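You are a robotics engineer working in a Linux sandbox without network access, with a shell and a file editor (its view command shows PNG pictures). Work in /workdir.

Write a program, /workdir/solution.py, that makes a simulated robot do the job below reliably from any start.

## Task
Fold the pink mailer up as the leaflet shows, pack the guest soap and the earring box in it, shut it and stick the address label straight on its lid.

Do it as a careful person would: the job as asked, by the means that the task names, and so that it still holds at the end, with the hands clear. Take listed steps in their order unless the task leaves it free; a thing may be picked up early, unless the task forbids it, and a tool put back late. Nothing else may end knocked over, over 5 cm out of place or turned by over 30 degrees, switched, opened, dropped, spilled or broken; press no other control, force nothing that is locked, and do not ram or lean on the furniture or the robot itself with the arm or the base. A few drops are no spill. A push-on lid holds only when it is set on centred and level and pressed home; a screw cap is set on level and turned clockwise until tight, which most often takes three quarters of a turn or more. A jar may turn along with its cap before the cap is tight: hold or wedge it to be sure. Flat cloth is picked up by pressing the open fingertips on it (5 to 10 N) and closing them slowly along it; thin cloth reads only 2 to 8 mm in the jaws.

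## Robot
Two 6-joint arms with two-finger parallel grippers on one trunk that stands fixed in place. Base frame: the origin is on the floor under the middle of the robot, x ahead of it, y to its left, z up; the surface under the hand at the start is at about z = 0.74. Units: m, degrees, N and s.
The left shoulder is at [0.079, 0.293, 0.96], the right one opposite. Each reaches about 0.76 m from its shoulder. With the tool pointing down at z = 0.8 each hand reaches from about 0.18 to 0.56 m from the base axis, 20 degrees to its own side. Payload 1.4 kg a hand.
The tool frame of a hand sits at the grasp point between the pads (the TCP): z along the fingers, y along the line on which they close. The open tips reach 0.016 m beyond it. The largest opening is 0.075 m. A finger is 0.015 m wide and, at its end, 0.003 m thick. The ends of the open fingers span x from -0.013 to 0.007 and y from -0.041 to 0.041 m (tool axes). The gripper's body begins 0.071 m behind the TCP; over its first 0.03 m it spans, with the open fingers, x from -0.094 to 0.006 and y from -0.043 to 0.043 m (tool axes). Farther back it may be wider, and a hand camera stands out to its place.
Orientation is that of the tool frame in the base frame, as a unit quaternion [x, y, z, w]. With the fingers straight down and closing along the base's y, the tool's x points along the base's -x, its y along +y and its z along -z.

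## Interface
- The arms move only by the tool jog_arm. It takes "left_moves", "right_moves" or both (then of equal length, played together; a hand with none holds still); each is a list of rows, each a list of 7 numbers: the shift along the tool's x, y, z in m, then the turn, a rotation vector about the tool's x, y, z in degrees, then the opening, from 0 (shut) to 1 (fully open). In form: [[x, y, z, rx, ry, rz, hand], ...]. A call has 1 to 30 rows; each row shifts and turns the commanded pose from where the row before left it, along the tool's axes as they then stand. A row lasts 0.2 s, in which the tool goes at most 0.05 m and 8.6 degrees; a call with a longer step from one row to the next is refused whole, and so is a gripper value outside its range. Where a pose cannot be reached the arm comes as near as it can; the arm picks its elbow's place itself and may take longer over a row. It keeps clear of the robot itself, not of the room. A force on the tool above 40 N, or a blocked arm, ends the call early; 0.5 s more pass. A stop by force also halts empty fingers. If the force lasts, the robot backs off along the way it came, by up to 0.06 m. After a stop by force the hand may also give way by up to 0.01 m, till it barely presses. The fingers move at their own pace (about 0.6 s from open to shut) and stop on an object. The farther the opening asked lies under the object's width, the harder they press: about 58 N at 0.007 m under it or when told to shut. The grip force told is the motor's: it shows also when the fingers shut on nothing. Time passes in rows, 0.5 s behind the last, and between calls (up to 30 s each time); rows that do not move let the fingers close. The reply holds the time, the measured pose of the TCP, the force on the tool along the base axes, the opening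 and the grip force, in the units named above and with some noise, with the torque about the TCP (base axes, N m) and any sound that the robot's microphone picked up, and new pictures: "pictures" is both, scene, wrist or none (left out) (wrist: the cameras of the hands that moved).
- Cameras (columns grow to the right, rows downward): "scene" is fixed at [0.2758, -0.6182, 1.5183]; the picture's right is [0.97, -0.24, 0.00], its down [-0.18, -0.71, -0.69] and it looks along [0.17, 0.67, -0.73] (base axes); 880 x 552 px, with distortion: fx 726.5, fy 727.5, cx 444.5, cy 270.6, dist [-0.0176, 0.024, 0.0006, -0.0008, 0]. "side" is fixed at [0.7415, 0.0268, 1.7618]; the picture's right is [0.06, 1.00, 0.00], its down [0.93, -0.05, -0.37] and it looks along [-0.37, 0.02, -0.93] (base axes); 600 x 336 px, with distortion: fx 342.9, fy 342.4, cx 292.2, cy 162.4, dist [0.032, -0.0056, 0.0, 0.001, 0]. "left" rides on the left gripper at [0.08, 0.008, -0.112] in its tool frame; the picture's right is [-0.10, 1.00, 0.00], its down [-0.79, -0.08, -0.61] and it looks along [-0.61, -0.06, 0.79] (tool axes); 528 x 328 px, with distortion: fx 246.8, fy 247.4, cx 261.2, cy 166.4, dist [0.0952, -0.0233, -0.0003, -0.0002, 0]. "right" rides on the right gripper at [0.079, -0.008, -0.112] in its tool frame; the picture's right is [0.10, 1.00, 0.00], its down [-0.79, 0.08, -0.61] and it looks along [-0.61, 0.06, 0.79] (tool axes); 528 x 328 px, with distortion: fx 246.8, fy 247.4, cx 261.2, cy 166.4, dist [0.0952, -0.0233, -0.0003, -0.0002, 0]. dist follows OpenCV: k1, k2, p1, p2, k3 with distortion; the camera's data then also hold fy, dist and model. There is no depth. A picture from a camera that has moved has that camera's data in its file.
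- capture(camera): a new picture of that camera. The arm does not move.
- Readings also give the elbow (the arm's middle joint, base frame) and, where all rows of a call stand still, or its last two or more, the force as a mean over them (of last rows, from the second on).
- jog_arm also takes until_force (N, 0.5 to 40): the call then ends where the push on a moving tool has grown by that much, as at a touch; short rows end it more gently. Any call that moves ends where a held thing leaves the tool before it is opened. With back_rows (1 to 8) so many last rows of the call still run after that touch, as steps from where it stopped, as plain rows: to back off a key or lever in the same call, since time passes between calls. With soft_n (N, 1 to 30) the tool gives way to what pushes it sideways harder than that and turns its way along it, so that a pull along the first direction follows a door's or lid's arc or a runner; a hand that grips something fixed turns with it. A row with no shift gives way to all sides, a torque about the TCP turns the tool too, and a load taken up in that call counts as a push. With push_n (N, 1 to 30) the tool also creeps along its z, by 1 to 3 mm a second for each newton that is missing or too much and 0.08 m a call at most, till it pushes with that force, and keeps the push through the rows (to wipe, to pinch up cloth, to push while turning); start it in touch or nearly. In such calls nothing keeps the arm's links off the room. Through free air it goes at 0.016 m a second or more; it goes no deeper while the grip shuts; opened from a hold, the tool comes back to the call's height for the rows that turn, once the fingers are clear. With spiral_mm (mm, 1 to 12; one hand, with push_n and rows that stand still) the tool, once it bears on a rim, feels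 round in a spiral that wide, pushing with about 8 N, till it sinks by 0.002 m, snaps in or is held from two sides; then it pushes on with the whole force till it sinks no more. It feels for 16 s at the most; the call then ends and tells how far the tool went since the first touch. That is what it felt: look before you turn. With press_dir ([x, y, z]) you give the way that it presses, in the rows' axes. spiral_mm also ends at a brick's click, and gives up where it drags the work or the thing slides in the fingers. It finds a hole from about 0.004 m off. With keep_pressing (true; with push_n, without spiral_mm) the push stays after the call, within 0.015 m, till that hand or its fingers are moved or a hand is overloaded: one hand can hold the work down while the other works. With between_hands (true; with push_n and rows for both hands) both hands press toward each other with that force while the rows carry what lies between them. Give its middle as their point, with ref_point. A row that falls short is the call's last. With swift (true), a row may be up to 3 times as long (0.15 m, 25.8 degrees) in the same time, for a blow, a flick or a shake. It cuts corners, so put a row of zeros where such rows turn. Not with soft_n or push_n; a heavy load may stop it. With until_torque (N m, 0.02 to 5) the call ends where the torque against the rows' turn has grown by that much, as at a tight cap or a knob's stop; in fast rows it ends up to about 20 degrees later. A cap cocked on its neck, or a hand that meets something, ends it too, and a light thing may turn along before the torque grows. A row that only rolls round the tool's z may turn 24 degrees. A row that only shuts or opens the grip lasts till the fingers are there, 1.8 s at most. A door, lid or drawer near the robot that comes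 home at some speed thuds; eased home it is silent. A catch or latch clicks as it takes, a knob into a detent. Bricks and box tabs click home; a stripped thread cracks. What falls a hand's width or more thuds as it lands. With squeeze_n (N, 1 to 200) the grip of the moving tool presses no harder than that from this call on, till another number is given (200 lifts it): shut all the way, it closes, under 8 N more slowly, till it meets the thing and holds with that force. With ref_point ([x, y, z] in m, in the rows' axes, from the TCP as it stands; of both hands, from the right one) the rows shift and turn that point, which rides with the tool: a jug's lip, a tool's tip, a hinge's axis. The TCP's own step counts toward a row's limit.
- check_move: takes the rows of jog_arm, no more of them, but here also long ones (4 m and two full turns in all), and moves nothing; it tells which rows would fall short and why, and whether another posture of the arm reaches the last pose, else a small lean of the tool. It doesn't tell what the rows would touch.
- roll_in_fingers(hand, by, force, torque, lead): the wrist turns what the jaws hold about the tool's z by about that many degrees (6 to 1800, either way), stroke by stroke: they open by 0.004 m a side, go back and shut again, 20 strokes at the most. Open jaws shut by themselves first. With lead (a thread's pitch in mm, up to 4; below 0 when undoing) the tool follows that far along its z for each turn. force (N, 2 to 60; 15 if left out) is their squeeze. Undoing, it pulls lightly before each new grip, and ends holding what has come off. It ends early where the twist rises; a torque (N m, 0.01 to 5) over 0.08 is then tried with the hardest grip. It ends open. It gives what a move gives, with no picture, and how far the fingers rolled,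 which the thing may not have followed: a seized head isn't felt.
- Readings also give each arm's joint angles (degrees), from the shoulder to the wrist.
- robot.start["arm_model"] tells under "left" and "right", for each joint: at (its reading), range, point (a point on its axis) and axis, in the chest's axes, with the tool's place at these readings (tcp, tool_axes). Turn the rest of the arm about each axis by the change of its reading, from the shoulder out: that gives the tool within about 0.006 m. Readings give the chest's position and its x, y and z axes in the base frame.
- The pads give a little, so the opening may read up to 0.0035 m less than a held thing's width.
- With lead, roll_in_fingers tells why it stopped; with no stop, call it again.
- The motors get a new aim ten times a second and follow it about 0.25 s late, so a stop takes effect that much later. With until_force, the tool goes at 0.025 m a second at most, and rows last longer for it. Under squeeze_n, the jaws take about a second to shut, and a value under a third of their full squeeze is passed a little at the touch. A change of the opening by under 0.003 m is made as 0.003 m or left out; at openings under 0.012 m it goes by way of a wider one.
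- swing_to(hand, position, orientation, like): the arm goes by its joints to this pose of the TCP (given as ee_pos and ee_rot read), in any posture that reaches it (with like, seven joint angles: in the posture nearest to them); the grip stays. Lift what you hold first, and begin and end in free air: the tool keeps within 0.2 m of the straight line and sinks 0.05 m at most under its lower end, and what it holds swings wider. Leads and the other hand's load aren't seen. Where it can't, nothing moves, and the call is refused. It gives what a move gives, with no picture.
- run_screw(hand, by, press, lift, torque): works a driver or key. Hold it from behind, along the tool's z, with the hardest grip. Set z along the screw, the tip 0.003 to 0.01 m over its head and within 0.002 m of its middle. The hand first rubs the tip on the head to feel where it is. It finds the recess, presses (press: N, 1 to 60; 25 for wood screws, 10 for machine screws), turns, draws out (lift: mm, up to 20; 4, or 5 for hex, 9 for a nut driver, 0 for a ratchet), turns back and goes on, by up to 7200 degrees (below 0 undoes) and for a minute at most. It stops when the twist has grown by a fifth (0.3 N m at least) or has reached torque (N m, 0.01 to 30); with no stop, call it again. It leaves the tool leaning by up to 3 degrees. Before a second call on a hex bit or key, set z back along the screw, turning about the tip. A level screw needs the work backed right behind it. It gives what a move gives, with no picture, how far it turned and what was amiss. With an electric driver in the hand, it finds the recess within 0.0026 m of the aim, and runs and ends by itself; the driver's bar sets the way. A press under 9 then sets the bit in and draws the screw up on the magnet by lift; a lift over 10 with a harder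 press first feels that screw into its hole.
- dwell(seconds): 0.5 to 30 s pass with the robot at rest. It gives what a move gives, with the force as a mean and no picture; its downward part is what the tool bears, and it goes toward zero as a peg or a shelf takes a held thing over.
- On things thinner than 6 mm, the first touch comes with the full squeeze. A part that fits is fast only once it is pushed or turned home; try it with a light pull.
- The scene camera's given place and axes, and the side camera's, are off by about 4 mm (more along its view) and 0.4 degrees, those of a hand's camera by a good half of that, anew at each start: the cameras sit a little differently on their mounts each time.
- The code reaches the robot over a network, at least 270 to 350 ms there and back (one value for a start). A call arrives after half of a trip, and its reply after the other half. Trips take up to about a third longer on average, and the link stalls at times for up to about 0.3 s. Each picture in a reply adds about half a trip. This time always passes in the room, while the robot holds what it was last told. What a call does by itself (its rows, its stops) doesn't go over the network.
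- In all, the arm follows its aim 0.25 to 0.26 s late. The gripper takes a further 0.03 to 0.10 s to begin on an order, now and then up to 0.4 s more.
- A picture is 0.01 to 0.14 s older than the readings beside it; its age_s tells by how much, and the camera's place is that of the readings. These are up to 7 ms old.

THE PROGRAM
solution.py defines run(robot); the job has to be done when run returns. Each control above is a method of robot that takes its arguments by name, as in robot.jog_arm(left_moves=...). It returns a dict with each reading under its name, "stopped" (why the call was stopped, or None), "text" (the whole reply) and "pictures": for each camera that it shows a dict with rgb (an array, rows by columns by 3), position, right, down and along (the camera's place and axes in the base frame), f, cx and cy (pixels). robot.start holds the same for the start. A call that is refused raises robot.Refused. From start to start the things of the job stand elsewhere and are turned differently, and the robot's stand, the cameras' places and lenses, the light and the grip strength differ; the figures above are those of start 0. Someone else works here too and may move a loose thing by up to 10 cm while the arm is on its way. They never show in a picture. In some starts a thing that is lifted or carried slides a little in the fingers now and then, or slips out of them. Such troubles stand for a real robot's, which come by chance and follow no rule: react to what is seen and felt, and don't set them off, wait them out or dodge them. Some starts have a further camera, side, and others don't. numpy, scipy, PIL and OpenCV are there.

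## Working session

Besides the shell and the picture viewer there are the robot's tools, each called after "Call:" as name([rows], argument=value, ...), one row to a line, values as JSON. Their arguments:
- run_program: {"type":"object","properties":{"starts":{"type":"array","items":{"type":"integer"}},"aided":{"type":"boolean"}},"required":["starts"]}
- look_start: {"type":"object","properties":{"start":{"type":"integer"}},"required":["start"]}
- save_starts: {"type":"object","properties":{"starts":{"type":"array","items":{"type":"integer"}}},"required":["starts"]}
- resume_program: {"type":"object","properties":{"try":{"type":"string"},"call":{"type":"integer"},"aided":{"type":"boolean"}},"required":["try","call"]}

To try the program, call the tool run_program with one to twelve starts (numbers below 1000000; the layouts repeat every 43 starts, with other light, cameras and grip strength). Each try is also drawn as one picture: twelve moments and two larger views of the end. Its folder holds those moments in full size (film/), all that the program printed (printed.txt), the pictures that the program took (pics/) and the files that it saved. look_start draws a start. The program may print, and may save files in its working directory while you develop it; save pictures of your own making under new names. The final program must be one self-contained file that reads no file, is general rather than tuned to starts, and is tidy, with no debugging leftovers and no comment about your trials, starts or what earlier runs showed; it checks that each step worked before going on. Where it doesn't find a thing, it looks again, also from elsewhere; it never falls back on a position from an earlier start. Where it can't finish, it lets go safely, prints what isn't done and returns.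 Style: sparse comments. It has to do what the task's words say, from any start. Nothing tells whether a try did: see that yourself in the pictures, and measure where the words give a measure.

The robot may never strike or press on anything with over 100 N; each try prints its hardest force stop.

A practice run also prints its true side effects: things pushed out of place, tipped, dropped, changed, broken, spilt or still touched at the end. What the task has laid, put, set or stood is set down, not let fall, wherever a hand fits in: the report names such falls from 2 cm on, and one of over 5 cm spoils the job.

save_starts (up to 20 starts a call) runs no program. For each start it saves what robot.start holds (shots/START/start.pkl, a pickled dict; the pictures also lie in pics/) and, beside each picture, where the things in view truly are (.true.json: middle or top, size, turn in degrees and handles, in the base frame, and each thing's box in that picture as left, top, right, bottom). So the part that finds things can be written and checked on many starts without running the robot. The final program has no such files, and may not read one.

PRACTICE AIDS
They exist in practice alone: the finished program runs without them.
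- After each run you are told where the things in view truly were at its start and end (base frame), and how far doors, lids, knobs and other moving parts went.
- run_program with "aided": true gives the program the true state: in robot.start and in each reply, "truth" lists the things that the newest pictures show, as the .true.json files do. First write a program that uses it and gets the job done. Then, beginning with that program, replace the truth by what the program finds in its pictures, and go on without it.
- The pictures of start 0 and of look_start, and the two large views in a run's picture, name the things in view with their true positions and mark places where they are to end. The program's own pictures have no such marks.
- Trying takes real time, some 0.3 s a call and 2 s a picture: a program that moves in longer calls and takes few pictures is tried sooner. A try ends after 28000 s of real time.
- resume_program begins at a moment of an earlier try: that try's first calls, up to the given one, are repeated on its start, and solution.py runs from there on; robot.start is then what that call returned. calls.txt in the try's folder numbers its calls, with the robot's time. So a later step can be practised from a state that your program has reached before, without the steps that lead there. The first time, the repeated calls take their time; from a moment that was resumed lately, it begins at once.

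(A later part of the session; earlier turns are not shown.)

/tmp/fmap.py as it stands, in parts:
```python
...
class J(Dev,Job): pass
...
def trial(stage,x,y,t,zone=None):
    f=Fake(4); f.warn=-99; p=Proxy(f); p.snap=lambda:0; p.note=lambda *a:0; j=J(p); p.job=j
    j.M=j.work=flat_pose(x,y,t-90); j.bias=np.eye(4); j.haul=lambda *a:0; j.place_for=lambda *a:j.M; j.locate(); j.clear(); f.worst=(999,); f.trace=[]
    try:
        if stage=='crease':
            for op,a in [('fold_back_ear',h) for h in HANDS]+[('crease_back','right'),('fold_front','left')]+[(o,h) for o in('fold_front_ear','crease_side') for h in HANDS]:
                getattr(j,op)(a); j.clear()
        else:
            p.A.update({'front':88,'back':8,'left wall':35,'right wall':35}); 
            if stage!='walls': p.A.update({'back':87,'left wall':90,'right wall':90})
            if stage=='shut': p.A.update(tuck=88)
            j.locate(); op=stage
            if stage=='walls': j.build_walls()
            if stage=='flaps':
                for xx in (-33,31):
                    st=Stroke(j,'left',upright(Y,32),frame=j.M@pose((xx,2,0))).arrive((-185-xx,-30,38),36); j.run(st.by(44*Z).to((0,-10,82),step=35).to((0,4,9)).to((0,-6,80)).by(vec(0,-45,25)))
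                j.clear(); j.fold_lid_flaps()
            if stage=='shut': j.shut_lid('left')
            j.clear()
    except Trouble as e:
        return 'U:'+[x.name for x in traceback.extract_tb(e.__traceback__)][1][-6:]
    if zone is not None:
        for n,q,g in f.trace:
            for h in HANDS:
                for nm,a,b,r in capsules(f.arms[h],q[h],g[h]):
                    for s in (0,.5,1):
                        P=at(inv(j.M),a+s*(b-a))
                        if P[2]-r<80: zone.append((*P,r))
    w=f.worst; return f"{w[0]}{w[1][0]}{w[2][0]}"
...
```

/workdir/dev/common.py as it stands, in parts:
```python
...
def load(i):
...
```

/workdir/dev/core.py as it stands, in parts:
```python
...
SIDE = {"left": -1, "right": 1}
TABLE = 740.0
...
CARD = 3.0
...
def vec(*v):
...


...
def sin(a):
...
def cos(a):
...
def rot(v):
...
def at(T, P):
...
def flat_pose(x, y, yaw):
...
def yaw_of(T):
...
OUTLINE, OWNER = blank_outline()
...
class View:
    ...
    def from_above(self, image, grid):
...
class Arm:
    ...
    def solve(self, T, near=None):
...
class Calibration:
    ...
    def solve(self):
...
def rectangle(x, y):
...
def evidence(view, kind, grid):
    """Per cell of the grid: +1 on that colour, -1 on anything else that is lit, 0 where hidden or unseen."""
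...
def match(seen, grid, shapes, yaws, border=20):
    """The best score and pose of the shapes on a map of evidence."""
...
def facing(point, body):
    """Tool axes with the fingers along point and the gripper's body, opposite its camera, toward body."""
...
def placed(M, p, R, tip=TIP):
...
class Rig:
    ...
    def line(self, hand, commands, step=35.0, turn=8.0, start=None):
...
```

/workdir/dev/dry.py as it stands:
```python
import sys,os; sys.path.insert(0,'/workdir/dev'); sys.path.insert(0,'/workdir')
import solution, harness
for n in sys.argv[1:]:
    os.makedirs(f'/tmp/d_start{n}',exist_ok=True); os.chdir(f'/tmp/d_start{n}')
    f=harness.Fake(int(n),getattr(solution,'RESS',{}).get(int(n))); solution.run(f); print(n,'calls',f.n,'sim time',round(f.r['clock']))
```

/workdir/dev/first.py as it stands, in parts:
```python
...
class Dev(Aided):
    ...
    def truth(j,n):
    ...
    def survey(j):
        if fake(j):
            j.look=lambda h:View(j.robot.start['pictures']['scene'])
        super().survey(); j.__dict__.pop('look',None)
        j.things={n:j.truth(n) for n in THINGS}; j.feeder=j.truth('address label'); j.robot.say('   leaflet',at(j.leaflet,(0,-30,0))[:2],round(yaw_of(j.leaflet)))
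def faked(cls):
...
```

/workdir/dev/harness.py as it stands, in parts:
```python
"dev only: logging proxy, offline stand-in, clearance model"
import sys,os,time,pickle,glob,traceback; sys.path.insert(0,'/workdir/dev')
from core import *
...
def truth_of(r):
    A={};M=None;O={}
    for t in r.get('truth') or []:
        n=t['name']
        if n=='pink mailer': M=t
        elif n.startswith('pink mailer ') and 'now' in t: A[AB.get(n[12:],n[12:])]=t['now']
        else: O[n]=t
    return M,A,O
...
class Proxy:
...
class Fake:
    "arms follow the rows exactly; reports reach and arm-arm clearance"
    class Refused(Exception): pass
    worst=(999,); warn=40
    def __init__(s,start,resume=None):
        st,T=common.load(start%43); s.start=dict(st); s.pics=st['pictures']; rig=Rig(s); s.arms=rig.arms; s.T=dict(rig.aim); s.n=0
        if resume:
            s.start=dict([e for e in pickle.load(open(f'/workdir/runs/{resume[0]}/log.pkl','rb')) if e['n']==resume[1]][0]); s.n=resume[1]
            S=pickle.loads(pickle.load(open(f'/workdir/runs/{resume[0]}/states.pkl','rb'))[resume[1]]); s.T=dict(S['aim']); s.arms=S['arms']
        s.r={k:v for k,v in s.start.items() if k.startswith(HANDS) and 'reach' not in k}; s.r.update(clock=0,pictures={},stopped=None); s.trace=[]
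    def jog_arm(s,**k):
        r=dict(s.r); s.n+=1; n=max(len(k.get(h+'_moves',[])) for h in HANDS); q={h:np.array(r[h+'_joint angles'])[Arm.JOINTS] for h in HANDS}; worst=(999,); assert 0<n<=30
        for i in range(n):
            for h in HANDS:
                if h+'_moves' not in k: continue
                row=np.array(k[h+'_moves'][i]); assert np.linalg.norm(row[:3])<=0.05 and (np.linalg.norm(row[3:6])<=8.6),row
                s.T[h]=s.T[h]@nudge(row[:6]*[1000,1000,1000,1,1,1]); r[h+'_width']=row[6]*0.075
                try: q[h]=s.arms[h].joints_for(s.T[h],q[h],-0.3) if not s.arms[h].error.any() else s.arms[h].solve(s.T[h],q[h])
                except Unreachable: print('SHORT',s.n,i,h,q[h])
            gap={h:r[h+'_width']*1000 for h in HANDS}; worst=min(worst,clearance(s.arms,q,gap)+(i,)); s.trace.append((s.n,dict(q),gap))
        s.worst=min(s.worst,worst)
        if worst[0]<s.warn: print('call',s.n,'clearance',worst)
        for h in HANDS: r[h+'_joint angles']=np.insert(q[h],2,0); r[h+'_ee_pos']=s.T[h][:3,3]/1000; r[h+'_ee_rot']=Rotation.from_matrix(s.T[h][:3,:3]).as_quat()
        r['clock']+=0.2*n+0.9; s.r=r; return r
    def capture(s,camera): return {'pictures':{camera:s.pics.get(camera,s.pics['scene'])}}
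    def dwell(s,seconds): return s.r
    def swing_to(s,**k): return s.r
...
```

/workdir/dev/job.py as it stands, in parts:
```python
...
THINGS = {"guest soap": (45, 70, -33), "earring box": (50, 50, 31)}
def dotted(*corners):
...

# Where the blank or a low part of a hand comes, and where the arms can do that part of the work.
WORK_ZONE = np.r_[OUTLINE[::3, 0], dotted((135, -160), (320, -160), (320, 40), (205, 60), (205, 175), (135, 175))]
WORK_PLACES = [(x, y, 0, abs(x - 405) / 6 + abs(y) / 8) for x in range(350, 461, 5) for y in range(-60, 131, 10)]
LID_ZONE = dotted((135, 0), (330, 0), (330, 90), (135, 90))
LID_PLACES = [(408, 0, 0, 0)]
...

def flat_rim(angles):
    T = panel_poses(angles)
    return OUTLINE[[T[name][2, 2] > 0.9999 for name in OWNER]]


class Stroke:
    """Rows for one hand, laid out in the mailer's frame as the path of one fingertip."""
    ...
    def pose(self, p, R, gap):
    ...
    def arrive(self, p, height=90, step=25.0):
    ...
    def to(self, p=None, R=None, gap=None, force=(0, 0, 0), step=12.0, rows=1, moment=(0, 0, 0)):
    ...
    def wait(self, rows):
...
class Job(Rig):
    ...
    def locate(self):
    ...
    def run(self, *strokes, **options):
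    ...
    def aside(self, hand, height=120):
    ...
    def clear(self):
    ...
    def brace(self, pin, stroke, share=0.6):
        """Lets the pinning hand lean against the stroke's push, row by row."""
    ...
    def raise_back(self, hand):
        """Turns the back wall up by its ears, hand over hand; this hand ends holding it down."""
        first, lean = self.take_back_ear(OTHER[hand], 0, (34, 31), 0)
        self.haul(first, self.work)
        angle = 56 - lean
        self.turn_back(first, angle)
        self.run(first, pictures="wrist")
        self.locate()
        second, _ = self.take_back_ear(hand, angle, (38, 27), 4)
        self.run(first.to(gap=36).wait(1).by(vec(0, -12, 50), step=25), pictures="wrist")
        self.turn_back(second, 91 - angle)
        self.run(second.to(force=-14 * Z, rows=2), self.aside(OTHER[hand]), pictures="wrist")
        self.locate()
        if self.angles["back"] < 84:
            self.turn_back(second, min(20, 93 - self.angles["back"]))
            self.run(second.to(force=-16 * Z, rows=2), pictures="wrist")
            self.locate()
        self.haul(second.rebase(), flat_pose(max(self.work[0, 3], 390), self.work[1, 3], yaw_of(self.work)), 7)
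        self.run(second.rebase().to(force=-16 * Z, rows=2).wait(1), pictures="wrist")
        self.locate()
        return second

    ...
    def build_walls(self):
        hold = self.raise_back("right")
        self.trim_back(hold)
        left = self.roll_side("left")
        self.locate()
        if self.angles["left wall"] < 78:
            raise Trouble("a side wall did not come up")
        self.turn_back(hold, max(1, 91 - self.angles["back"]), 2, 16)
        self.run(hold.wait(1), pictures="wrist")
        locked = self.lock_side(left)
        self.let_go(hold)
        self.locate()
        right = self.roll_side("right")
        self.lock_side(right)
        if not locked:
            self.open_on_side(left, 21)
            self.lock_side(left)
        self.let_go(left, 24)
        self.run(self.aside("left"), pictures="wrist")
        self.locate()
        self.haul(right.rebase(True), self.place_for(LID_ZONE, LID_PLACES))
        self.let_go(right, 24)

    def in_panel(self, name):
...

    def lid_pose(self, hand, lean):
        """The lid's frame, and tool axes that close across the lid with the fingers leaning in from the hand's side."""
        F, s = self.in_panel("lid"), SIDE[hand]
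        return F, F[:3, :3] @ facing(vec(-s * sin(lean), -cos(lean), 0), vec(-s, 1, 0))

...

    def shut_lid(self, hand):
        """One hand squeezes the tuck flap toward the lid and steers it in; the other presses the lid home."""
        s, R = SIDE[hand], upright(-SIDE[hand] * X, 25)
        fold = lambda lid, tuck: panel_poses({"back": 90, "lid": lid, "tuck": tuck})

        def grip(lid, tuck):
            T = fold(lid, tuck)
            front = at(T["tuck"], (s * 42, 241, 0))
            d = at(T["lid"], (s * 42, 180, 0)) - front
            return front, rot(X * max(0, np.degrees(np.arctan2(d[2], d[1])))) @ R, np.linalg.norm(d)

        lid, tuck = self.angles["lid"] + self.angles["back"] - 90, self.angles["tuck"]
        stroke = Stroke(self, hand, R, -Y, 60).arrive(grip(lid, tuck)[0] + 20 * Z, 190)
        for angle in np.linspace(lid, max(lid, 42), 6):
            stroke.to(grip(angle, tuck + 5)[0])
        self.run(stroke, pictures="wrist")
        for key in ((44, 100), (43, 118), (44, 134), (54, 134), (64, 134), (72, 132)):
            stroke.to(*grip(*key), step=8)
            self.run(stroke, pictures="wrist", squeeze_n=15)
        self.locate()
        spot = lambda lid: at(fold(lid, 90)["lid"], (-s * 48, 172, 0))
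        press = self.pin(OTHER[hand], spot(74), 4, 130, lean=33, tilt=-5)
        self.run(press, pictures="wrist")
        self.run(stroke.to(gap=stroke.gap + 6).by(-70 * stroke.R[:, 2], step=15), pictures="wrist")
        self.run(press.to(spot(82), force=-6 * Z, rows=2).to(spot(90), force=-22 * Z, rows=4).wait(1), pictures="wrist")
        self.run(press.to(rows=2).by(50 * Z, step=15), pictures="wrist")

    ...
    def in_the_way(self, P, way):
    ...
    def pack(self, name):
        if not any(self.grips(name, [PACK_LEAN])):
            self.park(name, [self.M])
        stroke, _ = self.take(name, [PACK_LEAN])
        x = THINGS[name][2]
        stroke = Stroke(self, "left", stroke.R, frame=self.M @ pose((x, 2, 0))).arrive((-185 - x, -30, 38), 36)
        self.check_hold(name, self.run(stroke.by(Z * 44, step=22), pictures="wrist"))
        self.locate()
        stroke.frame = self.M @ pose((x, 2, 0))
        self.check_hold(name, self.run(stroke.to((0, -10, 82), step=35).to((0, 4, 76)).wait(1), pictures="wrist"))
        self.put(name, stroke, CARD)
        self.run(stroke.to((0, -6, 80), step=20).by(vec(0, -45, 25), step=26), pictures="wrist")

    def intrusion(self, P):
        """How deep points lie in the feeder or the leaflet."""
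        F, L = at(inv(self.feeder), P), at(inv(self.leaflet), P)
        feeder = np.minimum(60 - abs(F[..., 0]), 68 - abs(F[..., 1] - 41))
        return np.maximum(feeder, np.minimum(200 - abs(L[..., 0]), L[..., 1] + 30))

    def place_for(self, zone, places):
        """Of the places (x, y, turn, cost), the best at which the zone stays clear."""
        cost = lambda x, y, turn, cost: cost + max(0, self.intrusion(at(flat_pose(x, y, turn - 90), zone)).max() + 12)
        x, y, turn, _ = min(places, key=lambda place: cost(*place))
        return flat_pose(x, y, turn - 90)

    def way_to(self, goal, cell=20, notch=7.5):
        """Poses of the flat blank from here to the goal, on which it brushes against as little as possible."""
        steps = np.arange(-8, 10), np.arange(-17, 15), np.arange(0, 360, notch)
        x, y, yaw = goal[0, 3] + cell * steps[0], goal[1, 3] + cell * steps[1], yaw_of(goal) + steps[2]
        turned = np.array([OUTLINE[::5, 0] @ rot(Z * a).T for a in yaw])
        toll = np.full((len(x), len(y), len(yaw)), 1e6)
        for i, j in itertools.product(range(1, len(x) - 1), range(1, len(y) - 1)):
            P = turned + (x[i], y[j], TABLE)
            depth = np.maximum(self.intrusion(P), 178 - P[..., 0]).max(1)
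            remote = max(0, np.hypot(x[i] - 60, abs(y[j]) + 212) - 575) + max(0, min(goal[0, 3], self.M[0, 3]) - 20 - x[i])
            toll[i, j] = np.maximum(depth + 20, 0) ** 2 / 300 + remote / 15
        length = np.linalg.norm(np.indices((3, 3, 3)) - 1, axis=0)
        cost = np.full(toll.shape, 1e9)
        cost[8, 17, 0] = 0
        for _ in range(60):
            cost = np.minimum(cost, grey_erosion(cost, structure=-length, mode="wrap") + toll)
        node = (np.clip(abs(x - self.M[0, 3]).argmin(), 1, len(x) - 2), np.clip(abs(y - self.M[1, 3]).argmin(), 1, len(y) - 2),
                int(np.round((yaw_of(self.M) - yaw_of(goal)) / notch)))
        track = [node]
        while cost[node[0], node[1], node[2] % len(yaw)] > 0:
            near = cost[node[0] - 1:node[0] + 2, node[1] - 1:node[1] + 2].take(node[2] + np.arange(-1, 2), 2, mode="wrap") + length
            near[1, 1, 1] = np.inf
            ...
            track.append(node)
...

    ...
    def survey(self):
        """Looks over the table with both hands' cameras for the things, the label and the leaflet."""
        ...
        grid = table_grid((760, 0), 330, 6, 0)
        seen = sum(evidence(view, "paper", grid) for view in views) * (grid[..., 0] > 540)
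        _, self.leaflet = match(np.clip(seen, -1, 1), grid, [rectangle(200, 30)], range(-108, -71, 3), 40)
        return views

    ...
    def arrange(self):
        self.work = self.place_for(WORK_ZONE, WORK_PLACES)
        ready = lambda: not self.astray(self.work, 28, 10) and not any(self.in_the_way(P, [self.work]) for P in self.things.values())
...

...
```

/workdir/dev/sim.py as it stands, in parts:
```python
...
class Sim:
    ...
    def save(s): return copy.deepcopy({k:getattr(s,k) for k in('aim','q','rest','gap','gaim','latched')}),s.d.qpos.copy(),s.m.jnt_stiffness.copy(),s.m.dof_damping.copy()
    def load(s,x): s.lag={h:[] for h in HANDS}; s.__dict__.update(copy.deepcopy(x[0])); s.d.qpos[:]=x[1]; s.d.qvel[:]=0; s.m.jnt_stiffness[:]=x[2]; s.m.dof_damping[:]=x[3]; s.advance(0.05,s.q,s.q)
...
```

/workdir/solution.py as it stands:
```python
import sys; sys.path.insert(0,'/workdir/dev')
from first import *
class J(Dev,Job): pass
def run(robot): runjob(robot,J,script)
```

```bash
cd /workdir; cat > /tmp/t.py <<'E'
import sys; sys.path.insert(0,'/tmp')
from fmap import *
f=Fake(4); j=J(Proxy(f)); print(j.arms['left'].limits.T)
for x,y in ((408,0),(408,60),(408,-60),(380,0),(440,60)):
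  j.M=flat_pose(x,y,-90); j.angles={**{n:0 for n in PANELS},'back':87}
  for h in HANDS[:1]:
    s=SIDE[h]
    for lean in (70,55,45):
      F,R=j.lid_pose(h,lean); out=[]
      for p in ((s*165,165,1.5),(s*152,148,-31),(s*48,148,20)):
        T=placed(j.M,at(F,p),R)
        try: q=j.arms[h].solve(T); out.append(np.round(q).astype(int))
        except Unreachable: out.append('U')
      print(x,y,h,lean,*out)
E
python3 /tmp/t.py
```

```text
[[-148.  -88.    2.  -88.    2. -118.]
 [ 173.  118.  175.   88.  178.  118.]]
408 0 left 70 [ -3  44  88  59  20 -99] [ -1  51  80  55  20 -93] [ 14  36 109   4  23 -54]
408 0 left 55 [  1  38  89  54  35 -87] [  3  46  80  53  35 -85] [ 18  35 100  24  38 -60]
408 0 left 45 [  5  36  88  54  45 -83] [  6  44  78  54  45 -81] [ 21  35  94  34  48 -61]
408 60 left 70 [ -11   51   77   82   23 -119] [  -9   58   67   80   22 -114] [  5  37 105  27  20 -75]
408 60 left 55 [  -7   42   83   68   36 -102] [ -5  49  74  67  36 -98] [ 10  34 100  35  36 -73]
408 60 left 45 [ -3  38  84  64  45 -95] [ -1  46  75  63  45 -92] [ 13  33  96  40  46 -71]
408 -60 left 70 [  5  39  98  32  20 -75] [  7  46  89  30  21 -71] [ 22  39 108 -11  28 -39]
408 -60 left 55 [ 10  36  92  41  36 -73] [ 11  44  83  41  36 -72] [ 25  38  96  17  41 -49]
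408 -60 left 45 [ 13  36  88  46  46 -72] [ 14  45  78  47  46 -71] [ 28  39  88  30  50 -52]
380 0 left 70 [ -3  39  97  55  20 -99] [ -1  45  90  51  20 -93] [ 15  32 118  -2  24 -51]
380 0 left 55 [  2  32  99  50  35 -87] [  3  40  91  48  35 -84] [ 19  30 109  19  38 -58]
380 0 left 45 [  5  30  97  50  45 -82] [  7  38  89  49  45 -80] [ 23  30 102  29  48 -59]
440 60 left 70 [ -10   58   63   88   23 -118] [  -8   67   50   87   22 -112] [  5  43  94  33  20 -76]
440 60 left 55 [  -6   49   70   73   36 -101] [ -4  57  58  73  35 -98] [  9  40  89  41  36 -74]
440 60 left 45 [ -3  45  71  69  45 -94] [ -1  54  60  70  45 -92] [ 12  40  85  46  46 -73]
```

```bash
cd /workdir; python3 - <<'E'
s=open('dev/job.py').read()
a=s.index('    def lid_pose'); b=s.index('    def shut_lid')
s=s[:a]+'''    def lid_axes(self, hand, lean):
        """Tool axes that close across the standing lid, with the fingers leaning in from the hand's side."""
        s = SIDE[hand]
        return self.in_panel("lid")[:3, :3] @ facing(vec(-s * sin(lean), -cos(lean), 0), vec(-s, 1, 0))

    def hold_lid(self, hand):
        s, F = SIDE[hand], self.in_panel("lid")
        way = [(at(F, (s * x, y, 1.5)), self.lid_axes(hand, lean), 44)
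               for x, y, lean in ((152, 200, 48), (108, 168, 52), (64, 154, 68))]
        stroke = Stroke(self, hand, way[0][1], gap=44).arrive(way[0][0], 140)
        stroke.to(*way[1], step=20).to(*way[2], step=20)
        self.run(stroke.to(gap=0).wait(1), squeeze_n=200, pictures="wrist")
        return stroke, [(None, None, 40), *way[1::-1]]

    def fold_over(self, hand, holder, hinge, out, lean, push):
        """One finger sweeps a flap of the standing lid round its crease, then the two pinch it flat."""
        F = self.in_panel("lid")
        along = lambda angle: F[:3, :3] @ (out * cos(angle) + Z * sin(angle))

        def key(angle, radius, gap):
            R = self.lid_axes(hand, np.interp(angle, (75, 140), (50, lean)))
            return at(F, (*hinge, CARD / 2)) + radius * along(angle), R, gap

        p, R, _ = key(-24, 76, 0)
        stroke = Stroke(self, hand, R, F[:3, 2]).arrive(p, 110).to(*key(-36, 44, 0), step=18)
        for angle, gap, share in ((-12, 0, 0.2), (8, 18, 0.6), (30, 34, 0.9), (55, 48, 1), (80, 56, 1), (103, 56, 1), (125, 48, 0.8)):
            stroke.to(*key(angle, 36, gap), force=share * push * along(angle + 90))
        self.brace(holder, stroke, 1)
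        self.run(stroke, holder, pictures="wrist")
        stroke.to(*key(150, 35, 24), force=-0.4 * push * along(0))
        self.brace(holder, stroke, 1)
        stroke.gap = 0
        self.run(stroke.to(*key(175, 34, 0), rows=2).wait(2), holder.to(rows=2), squeeze_n=200, pictures="wrist")
        return stroke, [key(*k) for k in ((140, 34, 32), (105, 36, 46), (70, 42, 52), (28, 82, 52))]

    def leave(self, stroke, way):
        for key in way:
            stroke.to(*key, step=18)
        self.run(stroke, pictures="wrist")

    def fold_lid_flaps(self):
        holder, way_out = self.hold_lid("left")
        self.locate()
        self.leave(*self.fold_over("right", holder, (25, 212.1), Y, 55, 5))
        self.run(self.aside("right", 200), pictures="wrist")
        self.locate()
        right, right_out = self.fold_over("right", holder, (82.1, 148), X, 70, 3)
        self.leave(holder, way_out)
        self.locate()
        self.leave(*self.fold_over("left", right, (-82.1, 148), -X, 70, 3))
        self.leave(right, right_out)

'''+s[b:]
open('dev/job.py','w').write(s)
E
export OMP_NUM_THREADS=1; python3 /tmp/fmap.py flaps '(380,400,420,440)' '(-60,-20,20,60,100,130)' '(0,-10)' > /tmp/o1 2>&1 & (python3 /tmp/fmap.py flaps '(380,400,420,440)' '(-60,-20,20,60,100,130)' '(10,)';python3 /tmp/fmap.py shut '(380,400,420,440)' '(-60,-20,20,60,100,130)' '(-10,10)' ) > /tmp/o2 2>&1; wait; cat /tmp/o1 /tmp/o2 | grep -v SHORT
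```

```text
flaps turn 0 y:      -60      -20       20       60      100      130
             380     31jb     32lB     32lB     32lB     32lB     32lB
             400     32jb     33jb     35jb     37jb     39jb      U:g
             420     33jb     34jb     36jb      U:g      U:g      U:g
             440      U:g      U:g      U:g      U:g      U:g      U:g
flaps turn -10 y:      -60      -20       20       60      100      130
             380     43jf     44jb     46jb     47jb      U:g      U:g
             400     44jb     45jb     47jb     48jb      U:g      U:g
             420     44jf     46jb     47jb      U:g      U:g      U:g
             440      U:g      U:g      U:g      U:g      U:g      U:g
flaps turn 10 y:      -60      -20       20       60      100      130
             380      5lB      5lB      5lB      U:g      U:g      U:g
             400      U:g      U:g      U:g      U:g      U:g      U:g
             420      U:g      U:g      U:g      U:g      U:g      U:g
             440      U:g      U:g      U:g      U:g      U:g      U:g
shut turn -10 y:      -60      -20       20       60      100      130
             380     50bb     50bb     50bb     50bb     50bb     50bb
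             400      U:g     50bb     50bb     50bb     50bb     50bb
             420      U:g      U:g     50bb     50bb     50bb     50bb
             440      U:g      U:g      U:g     50bb     50bb     50bb
shut turn 10 y:      -60      -20       20       60      100      130
             380     50bb     50bb     50bb     49bb     49bb     49bb
             400     50bb     50bb     49bb     49bb     49bb     49bb
             420     50bb     50bb     49bb     49bb     49bb     49bb
             440     50bb     50bb     49bb     49bb     49bb     49bb
```

```bash
cd /workdir; sed -i 's/arrive((-185 - x, -30, 38), 36)/arrive((-195 - x, 0, 38), 36)/' dev/job.py; sed -i "s/arrive((-185-xx,-30,38),36)/arrive((-195-xx,0,38),36)/; s/return 'U:'+.*/return 'U'+'.'.join(str(x.lineno) for x in traceback.extract_tb(e.__traceback__)[1:3])/" /tmp/fmap.py; export OMP_NUM_THREADS=1; python3 /tmp/fmap.py flaps '(400,420,440)' '(-60,20,60,130)' '(0,10)' | grep -v SHORT; grep -n "arrive(p, 110)\|stroke.to(\*key\|arrive(way\[0\]\[0\], 140\|self.leave(\*\|fold_over(\"right\|hold_lid(\"" dev/job.py | cut -c1-110
```

```text
flaps turn 0 y:      -60       20       60      130
             400     32jb     35jb     37jb  U36.574
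             420     33jb     36jb  U36.574  U36.574
             440  U36.574  U36.574  U36.574  U36.572
flaps turn 10 y:      -60       20       60      130
             400  U36.574  U36.574  U36.574  U36.574
             420  U36.574  U36.574  U36.574  U36.574
             440  U36.574  U36.574  U36.574  U36.574
372:        self.run(stroke.to(*key(58, -48, 28, 0, 4)).wait(1), pictures="wrist")
540:        stroke = Stroke(self, hand, way[0][1], gap=44).arrive(way[0][0], 140)
555:        stroke = Stroke(self, hand, R, F[:3, 2]).arrive(p, 110).to(*key(-36, 44, 0), step=18)
557:            stroke.to(*key(angle, 36, gap), force=share * push * along(angle + 90))
560:        stroke.to(*key(150, 35, 24), force=-0.4 * push * along(0))
563:        self.run(stroke.to(*key(175, 34, 0), rows=2).wait(2), holder.to(rows=2), squeeze_n=200, pictures="
568:            stroke.to(*key, step=18)
572:        holder, way_out = self.hold_lid("left")
574:        self.leave(*self.fold_over("right", holder, (25, 212.1), Y, 55, 5))
577:        right, right_out = self.fold_over("right", holder, (82.1, 148), X, 70, 3)
580:        self.leave(*self.fold_over("left", right, (-82.1, 148), -X, 70, 3))
```

```bash
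cd /workdir; python3 - <<'E'
s=open('dev/job.py').read()
s=s.replace('''            R = self.lid_axes(hand, np.interp(angle, (75, 140), (50, lean)))
''','''            R = rot(X * np.interp(angle, (-12, 70), (18, 0))) @ self.lid_axes(hand, np.interp(angle, (75, 140), (50, lean)))
''').replace('holder, (25, 212.1), Y, 55, 5)','holder, (30, 212.1), Y, 55, 5)')
open('dev/job.py','w').write(s)
E
export OMP_NUM_THREADS=1; python3 /tmp/fmap.py flaps '(385,400,420,440)' '(-60,-20,20,60,100,130)' '(0,)' | grep -v SHORT & python3 /tmp/fmap.py flaps '(385,400,420)' '(-60,20,60,130)' '(-8,8)' | grep -v SHORT >/tmp/o2; wait; cat /tmp/o2
cat > /tmp/t.py <<'E'
import sys; sys.path.insert(0,'/tmp')
from fmap import *
im=np.full((3,300,520,3),255,np.uint8)
for k,st in enumerate(('crease','walls','flaps')):
    z=[]; trial(st,400,20,0,z); z=np.array(z); z=z[np.argsort(-(z[:,2]-z[:,3]))]
    px=lambda x,y:(int(260+x/1.5),int(150-y/1.5))
    for x,y,h,r in z:
        rr=r if h<78 else np.sqrt(max(r*r-(h-78)**2,1)); cv2.circle(im[k],px(x,y),int(rr/1.5),(0,0,0) if h-r<20 else (255,120,120) if h-r<60 else (255,200,200),-1)
    for p in OUTLINE[:,0]: cv2.circle(im[k],px(*p[:2]),1,(0,0,255),-1)
    for x in range(-350,351,50): cv2.line(im[k],px(x,-230),px(x,230),(0,200,0),1)
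    for y in range(-200,201,50): cv2.line(im[k],px(-400,y),px(400,y),(0,200,0),1)
common.save('/workdir/out/a.png',np.hstack(im))
E
python3 /tmp/t.py
```

```text
flaps turn 0 y:      -60      -20       20       60      100      130
             385     32jb     33jb     34jb     36jb     38jb     40jb
             400     32jb     33jb     35jb     37jb     39jb     41jb
             420     33jb     34jb     36jb     38jb     40jb     42jb
             440     34jb     35jb     36jb     38jb     41jb  U36.572
flaps turn -8 y:      -60       20       60      130
             385     41jb     44jb     45jb  U36.572
             400     41jf     44jb     46jb  U36.572
             420     42jb     45jb     47jb  U36.572
flaps turn 8 y:      -60       20       60      130
             385     22jb     25jb     27jb     31jb
             400     23jb     25jb     27jb     31jb
             420     24jb     26jb     28jb     32jb
```

View /workdir/out/a.png

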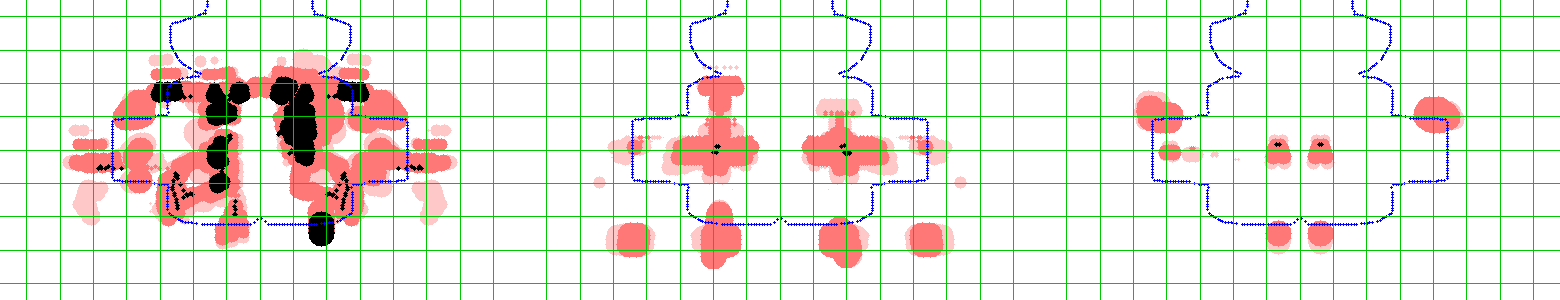

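```bash
cd /workdir; python3 - <<'E'
s=open('dev/job.py').read()
a=s.index('# Where the blank or a low'); b=s.index('def flat_rim')
s=s[:a]+'''# For each part of the work: where the blank or a low part of a hand comes, the least x that leaves
# the hands room before the robot's base, and the mailer's turn.
CREASING = np.r_[OUTLINE[::3, 0], dotted((135, -120), (280, -110), (297, -20), (285, 40), (205, 115), (135, 128))], 350, 0
ROLLING = dotted((135, -160), (262, -160), (262, -15), (245, 25), (222, 54), (135, 54)), 390, 0
CLOSING = dotted((93, -52), (240, 30), (235, 70), (200, 88), (93, 88)), 395, -5


'''+s[b:]
a=s.index('    def place_for'); b=s.index('    def way_to')
s=s[:a]+'''    def place_for(self, zone, least, turn):
        """The place within both arms' reach, near the middle, at which the zone stays clear."""
        places = [flat_pose(x, y, turn - 90) for x in range(least, 441, 5) for y in range(-40, 131, 10) if x + 0.8 * y < 505]
        return min(places, key=lambda M: np.hypot(M[0, 3] - 402, M[1, 3] - 10) / 7 + max(0, self.intrusion(at(M, zone)).max() + 14))

'''+s[b:]
s=s.replace('self.place_for(WORK_ZONE, WORK_PLACES)','self.place_for(*CREASING)').replace('self.place_for(LID_ZONE, LID_PLACES)','self.place_for(*CLOSING)').replace('flat_pose(max(self.work[0, 3], 390), self.work[1, 3], yaw_of(self.work))','self.place_for(*ROLLING)')
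open('dev/job.py','w').write(s)
E
cat > /tmp/t.py <<'E'
import sys,os; sys.path.insert(0,'/workdir/dev')
from first import *
class J(Dev,Job): pass
ims=[]
for n in map(int,sys.argv[1:]):
    os.makedirs(f'/tmp/d_start{n}',exist_ok=True); os.chdir(f'/tmp/d_start{n}')
    f=Fake(n); f.warn=0; j=J(Proxy(f)); j.bias=np.eye(4); j.M=j.truth('pink mailer') if 0 else None
    t=common.load(n)[1]['pink mailer']; j.M=flat_pose(1000*t['centre'][0],1000*t['centre'][1],t['yaw']); j.survey()
    t0=time.process_time(); W=[j.place_for(*z) for z in (CREASING,ROLLING,CLOSING)]; t1=time.process_time(); way=j.way_to(W[0]); t2=time.process_time()
    v=View(f.start['pictures']['scene']); y,x=np.meshgrid(np.arange(600,-600,-4.),np.arange(900,120,-4.)); g=np.stack([x,y,np.full_like(x,TABLE)],-1)
    im=np.nan_to_num(v.from_above(v.rgb.astype(np.float32),g)).astype(np.uint8).copy(); px=lambda P:np.round(np.c_[(600-P[:,1])/4,(900-P[:,0])/4]).astype(np.int32)
    for M in way:
        for p in px(at(M,[(221,0,0),(-221,0,0),(0,267,0),(0,0,0)])): cv2.circle(im,tuple(map(int,p)),1,(255,0,0),-1)
    for p in px(at(W[0],CREASING[0])): cv2.circle(im,tuple(map(int,p)),1,(0,120,0),-1)
    cv2.polylines(im,[px(at(j.leaflet,[(-200,-30,0),(200,-30,0)]))],0,(0,0,255),2); cv2.polylines(im,[px(at(j.feeder,[(-60,-27,0),(60,-27,0),(60,109,0),(-60,109,0)]))],1,(0,0,255),1)
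    d=max(np.maximum(j.intrusion(at(M,OUTLINE[:,0])),178-at(M,OUTLINE[:,0])[:,0]).max() for M in way)
    cv2.putText(im,f"{n} d{d:.0f} z{j.intrusion(at(W[0],CREASING[0])).max():.0f} "+''.join(k[0] for k in THINGS if j.in_the_way(j.things[k],way[1:]+[W[0]])),(3,14),0,0.5,(255,0,0),2); ims.append(im)
    print(n,*[w[:2,3].astype(int) for w in W],len(way),end='; ')
print(t1-t0,t2-t1)
while len(ims)%6: ims.append(ims[0]*0)
common.save('/workdir/out/a.png',np.vstack([np.hstack(ims[i:i+6]) for i in range(0,len(ims),6)]))
E
export OMP_NUM_THREADS=1; python3 /tmp/t.py $(seq 0 41)
```

```text
0 [355 130] [400  10] [400  10] 13; 1 [360  40] [405  10] [400  10] 5; 2 [350  10] [400  10] [400  10] 7; 3 [350 100] [390  90] [395 110] 18; 4 [400  10] [400  10] [400  10] 4; 5 [360  60] [400  10] [400  10] 7; 6 [350  10] [400  10] [400  10] 12; 7 [380  40] [400  10] [395  10] 18; 8 [350 -40] [400  10] [400  10] 22; 9 [400  10] [400  10] [400  10] 20; 10 [400  10] [400  10] [400  10] 6; 11 [400  10] [400  10] [400  10] 8; 12 [400  10] [400  10] [400  10] 13; 13 [390  10] [400  10] [400  10] 4; 14 [350 -40] [400  10] [400  10] 6; 15 [350 130] [400  10] [400  10] 11; 16 [400  10] [400  10] [400  10] 9; 17 [350  70] [390  50] [420  40] 7; 18 [400  10] [400  10] [400  10] 3; 19 [400  10] [400  10] [400  10] 23; 20 [400  10] [400  10] [400  10] 3; 21 [350 130] [400  10] [400  10] 26; 22 [360  30] [400  10] [400  10] 10; 23 [355  70] [395  10] [395  80] 16; 24 [400  10] [400  10] [400  10] 12; 25 [370  10] [400  10] [400  10] 5; 26 [360 130] [400  10] [400  10] 30; 27 [350  60] [395  60] [405  70] 6; 28 [375  10] [400  10] [400  10] 8; 29 [395  60] [390  20] [400  10] 15; 30 [350 -10] [400  10] [400  10] 7; 31 [400  10] [400  10] [400  10] 19; 32 [400  10] [400  10] [400  10] 5; 33 [400  10] [400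  10] [400  10] 4; 34 [405  20] [400  10] [400  10] 22; 35 [350 -40] [400  10] [400  10] 22; 36 [400  10] [400  10] [400  10] 25; 37 [400  10] [400  10] [400  10] 21; 38 [350 130] [400  10] [400  10] 11; 39 [400  10] [400  10] [400  10] 8; 40 [365  40] [395  20] [395  20] 23; 41 [400  20] [400  10] [400  10] 9; 0.027305560000000284 0.10015630999999914
```

View /workdir/out/a.png

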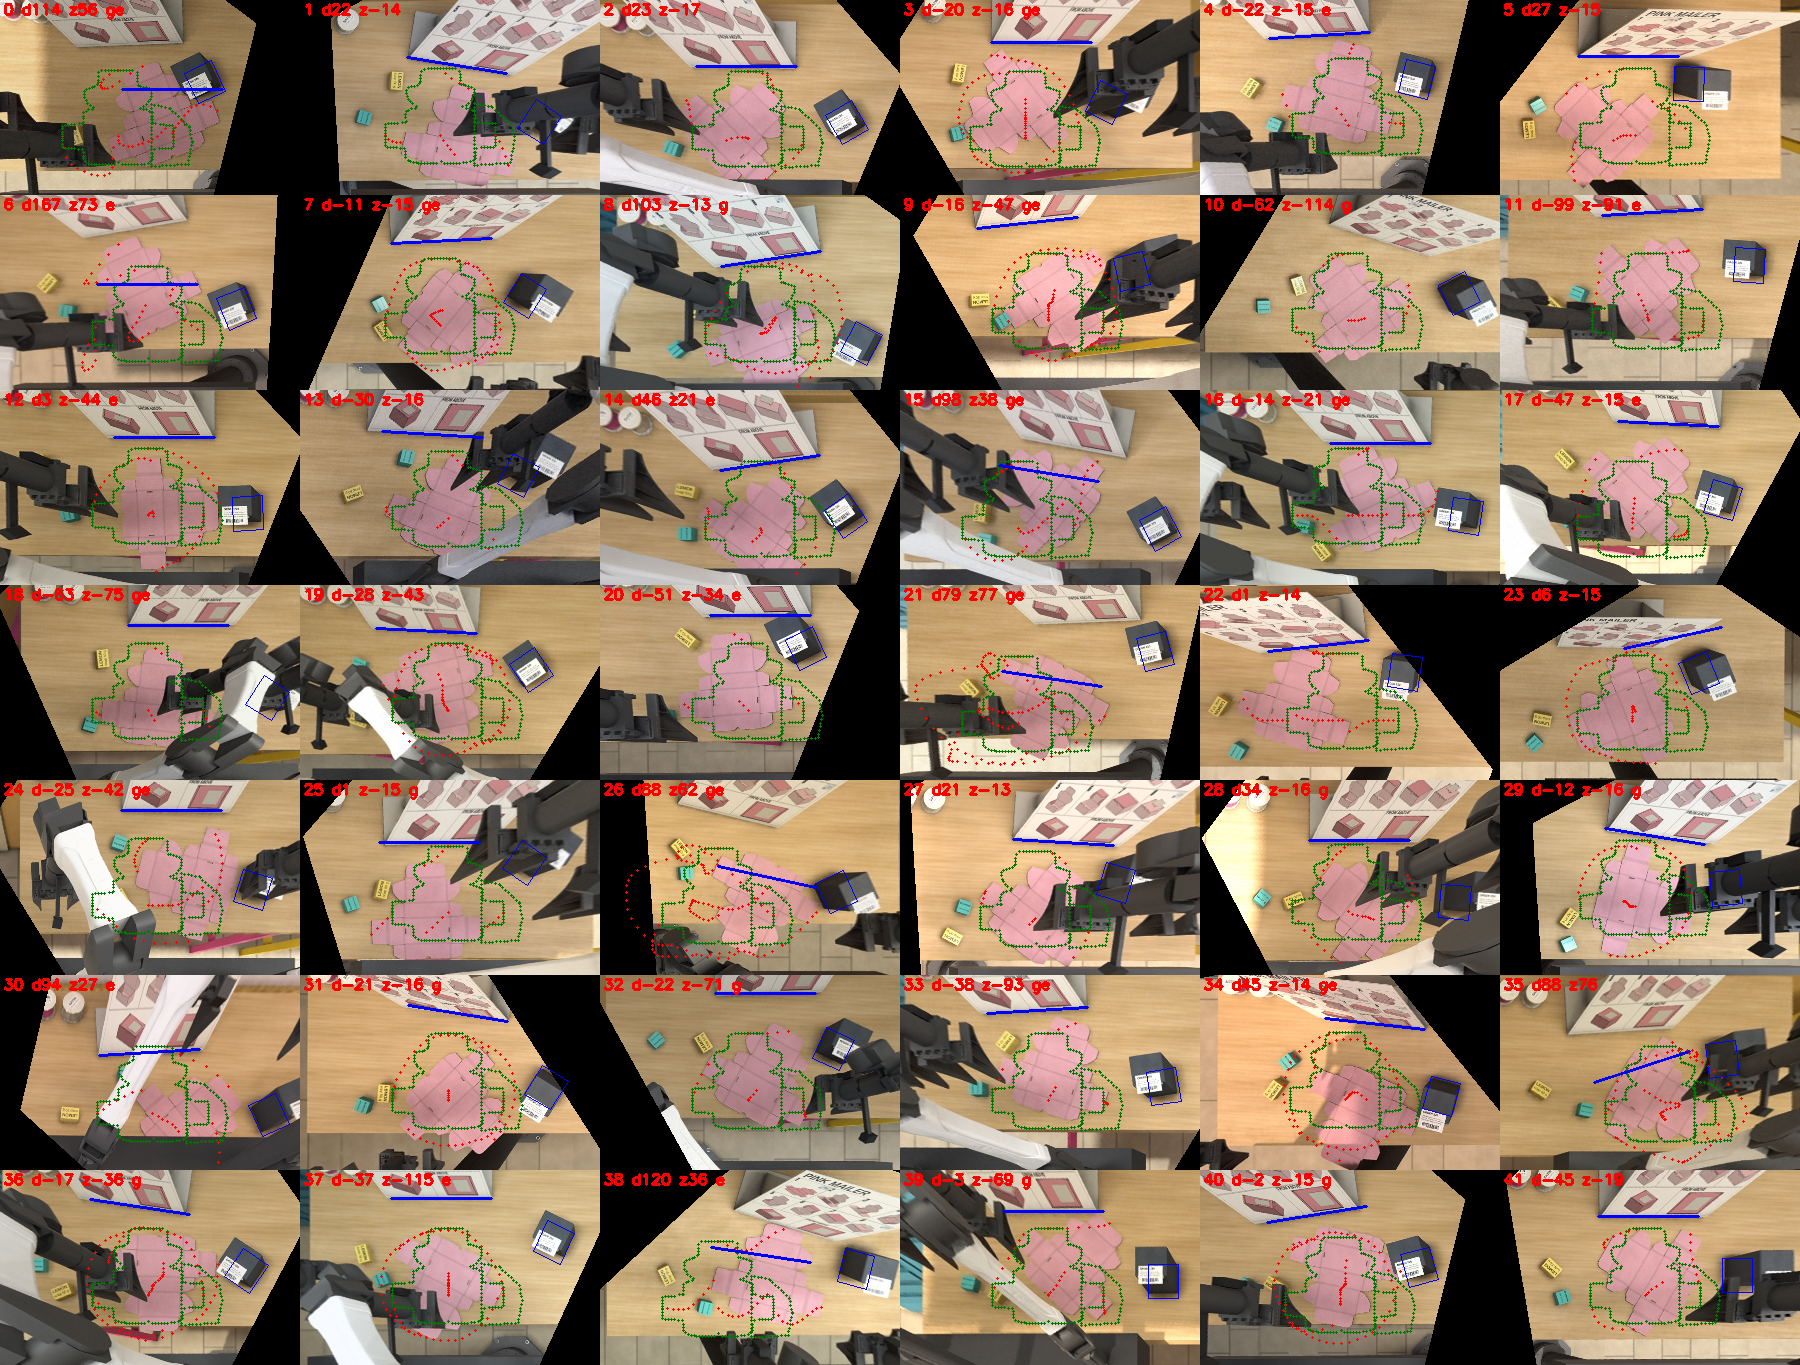

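```bash
cd /workdir; python3 - <<'E'
s=open('dev/job.py').read()
s=s.replace('''        seen = sum(evidence(view, "paper", grid) for view in views) * (grid[..., 0] > 540)
        _, self.leaflet = match(np.clip(seen, -1, 1), grid, [rectangle(200, 30)], range(-108, -71, 3), 40)
''','''        seen = sum(evidence(view, "paper", grid) * (evidence(view, "card", grid) < 0) for view in views)
        _, M = match(np.clip(seen, -1, 1) * (grid[..., 0] > 540), grid, [rectangle(200, 40)], range(-105, -74, 3), 30)
        self.leaflet = M @ pose(-40 * Y)
''').replace("L[..., 1] + 30","L[..., 1]")
s=s.replace('''        return min(places, key=lambda M: np.hypot(M[0, 3] - 402, M[1, 3] - 10) / 7 + max(0, self.intrusion(at(M, zone)).max() + 14))
''','''        remote = lambda x, y: np.hypot(x - 402, y - 10) / 7 + 0.6 * max(0, 388 - x)
        return min(places, key=lambda M: remote(*M[:2, 3]) + max(0, self.intrusion(at(M, zone)).max() + 12))
''').replace("(135, 128))], 350, 0","(135, 128))], 335, 0")
open('dev/job.py','w').write(s)
E
sed -i 's/(0,-30,0))\[:2\],round(yaw_of(j.leaflet/(0,0,0))[:2],round(yaw_of(j.leaflet/' dev/first.py; sed -i 's/\[(-200,-30,0),(200,-30,0)\]/[(-200,0,0),(200,0,0)]/' /tmp/t.py; export OMP_NUM_THREADS=1; python3 /tmp/t.py 0 3 6 7 8 10 14 15 17 21 22 23 26 27 30 35 38 42 & python3 /tmp/fmap.py crease '(320,335)' '(-40,20,80,130)' '(0,)' | grep -v SHORT > /tmp/o1; wait; cat /tmp/o1
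```

```text
0 [390  50] [400  10] [400  10] 7; 3 [385 130] [390  90] [395 110] 18; 6 [400  20] [400  10] [400  10] 4; 7 [390  50] [400  10] [395  10] 18; 8 [345 -30] [400  10] [400  10] 22; 10 [400  10] [400  10] [400  10] 6; 14 [335 -40] [400  10] [400  10] 6; 15 [395  10] [400  10] [400  10] 8; 17 [395  90] [390  50] [415  40] 7; 21 [400  10] [400  10] [400  10] 22; 22 [385  70] [400  10] [400  10] 8; 23 [360  70] [395  10] [395  60] 16; 26 [400  20] [400  10] [400  10] 22; 27 [390 110] [395  60] [400  70] 6; 30 [335 -20] [400  10] [400  10] 7; 35 [395  10] [400  10] [400  10] 17; 38 [400  10] [400  10] [400  10] 5; 42 [370  50] [400  10] [400  10] 5; 0.029007430000000056 0.10047267999999931
crease turn 0 y:      -40       20       80      130
             320  U36.352  U36.352  U36.352  U36.352
             335     20lB     20lB     20lB     20lB
```

View /workdir/out/a.png

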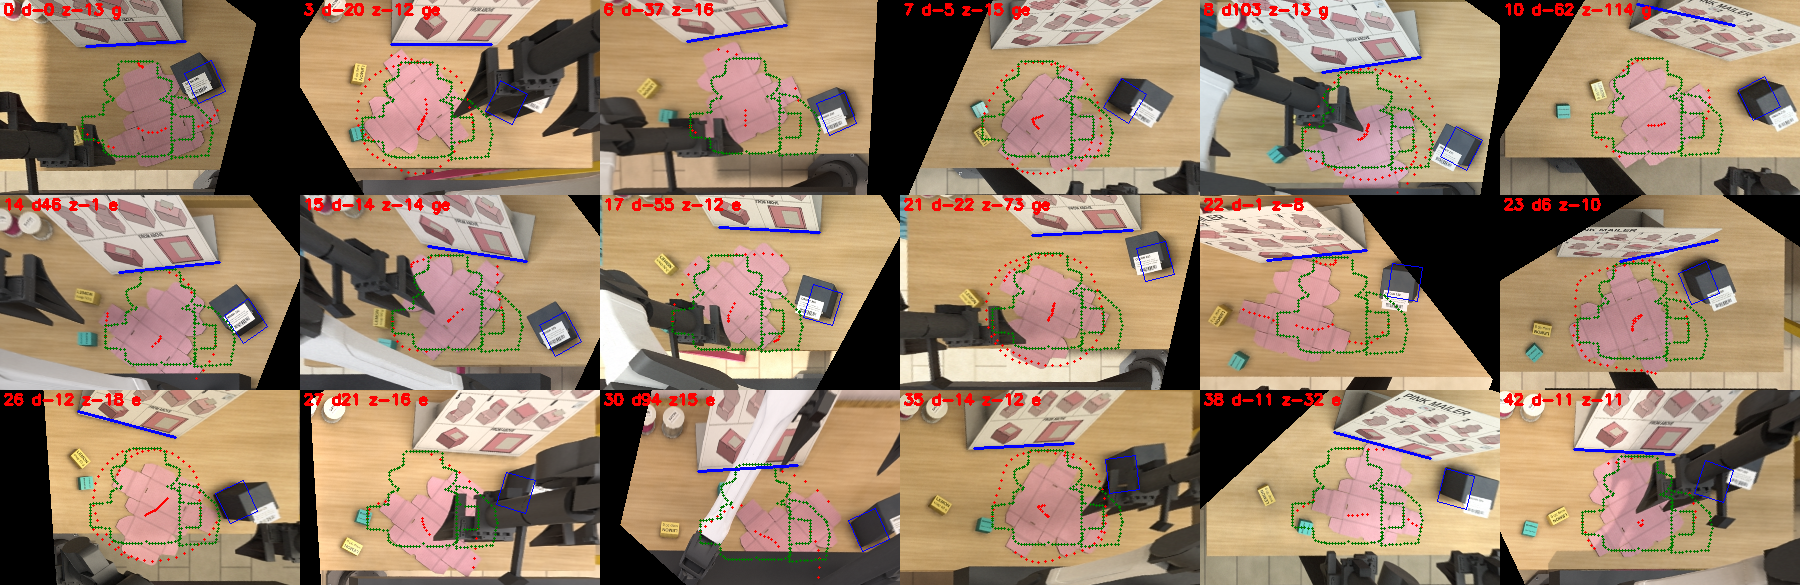

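```bash
cd /workdir; sed -i 's/np.maximum(self.intrusion(P), 178 - P\[..., 0\])/np.maximum(self.intrusion(P), 80 - P[..., 0])/; s/(135, 128))\], 335, 0/(135, 128))], 345, 0/' dev/job.py; sed -n 350,353p dev/job.py; sed -i 's/worst=(999,); warn=40/worst=(999,); warn=24/' dev/harness.py; cat > /tmp/all.sh <<'E'
cd /workdir; export OMP_NUM_THREADS=1
for n in "$@"; do python3 dev/dry.py $n > /tmp/dry_$n.txt 2>&1; done
E
(sh /tmp/all.sh $(seq 0 2 42) & sh /tmp/all.sh $(seq 1 2 41); wait); cat > /tmp/rep.py <<'E'
import re,sys
for n in range(43):
    L=open(f'/tmp/d_start{n}/log.txt').read().split('\n'); o=open(f'/tmp/dry_{n}.txt').read().split('\n'); tag={l.split()[0]:l.split()[2] for l in L if re.match(r'\d+ \d+s \S',l)}
    out=[]; seen={}
    for l in o:
        m=re.match(r"call (\d+) clearance \((-?\d+), '(\w+)', '(\w+)'",l)
        if m: k=tag.get(m.group(1),'?').split(':')[0]; seen[k]=min(seen.get(k,(99,)),(int(m.group(2)),m.group(3)[:2]+m.group(4)[:2]))
        elif l.startswith('SHORT'): seen['SHORT '+tag.get(l.split()[1],'?')]=(0,'')
        elif 'Error' in l: out.append(l[:100])
    out+=[f'{k}{v[0]}{v[1]}' for k,v in seen.items()]+sorted(set(l[8:130] for l in L if l.startswith('TROUBLE')))
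    if out or not any('labelled' in l for l in L): print(n,o[-2].split()[-1],*out)
E
python3 /tmp/rep.py
```

```text
        _, y, z = at(base, flap.origin)
        crease = Crease((s * 93.3, y), -s * X, 128)
        R = self.stance(hand, crease, Y, 3, (-130, 8, 29))
        stroke = self.scoop(hand, crease, R, -128, z + 128 * sin(self.angles[hand + " wall"]))
0 489 lay_label13j4bo
1 486 label-5fibo lay_label2tibo
2 487 lay_label19bofi
3 527 fold_back_ear23bofi
5 2
6 468 lay_label13j4bo
8 460 the label is out of reach ['label:66', 'label_plan:842']
9 533 lay_label13j4bo
10 489 lay_label13j4bo
11 491 lay_label13j4bo
12 479 lay_label19bofi
14 468 a pose lies beyond a joint's range ['label:75', 'lay_label:863', 'by:93', 'to:70']
15 504 lay_label19bofi
16 2
17 505 label-7fij4 lay_label2tibo
18 502 label-17fij4 lay_label2tibo
19 501 lay_label13j4bo
20 502 lay_label13j4bo
21 534 lay_label13j4bo
22 2
23 492 lay_label12j4bo
24 4
25 489 lay_label13j4bo
26 516 lay_label13j4bo
27 500 label-10fij4 lay_label2tibo
28 486 lay_label19bofi
29 515 lay_label12j4bo
30 490 slide5riBA
33 504 lay_label12j4bo
35 512 lay_label12j4bo
38 487 lay_label12j4bo
39 489 lay_label13j4bo
40 518 lay_label12j4bo
41 471 lay_label12j4bo
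```

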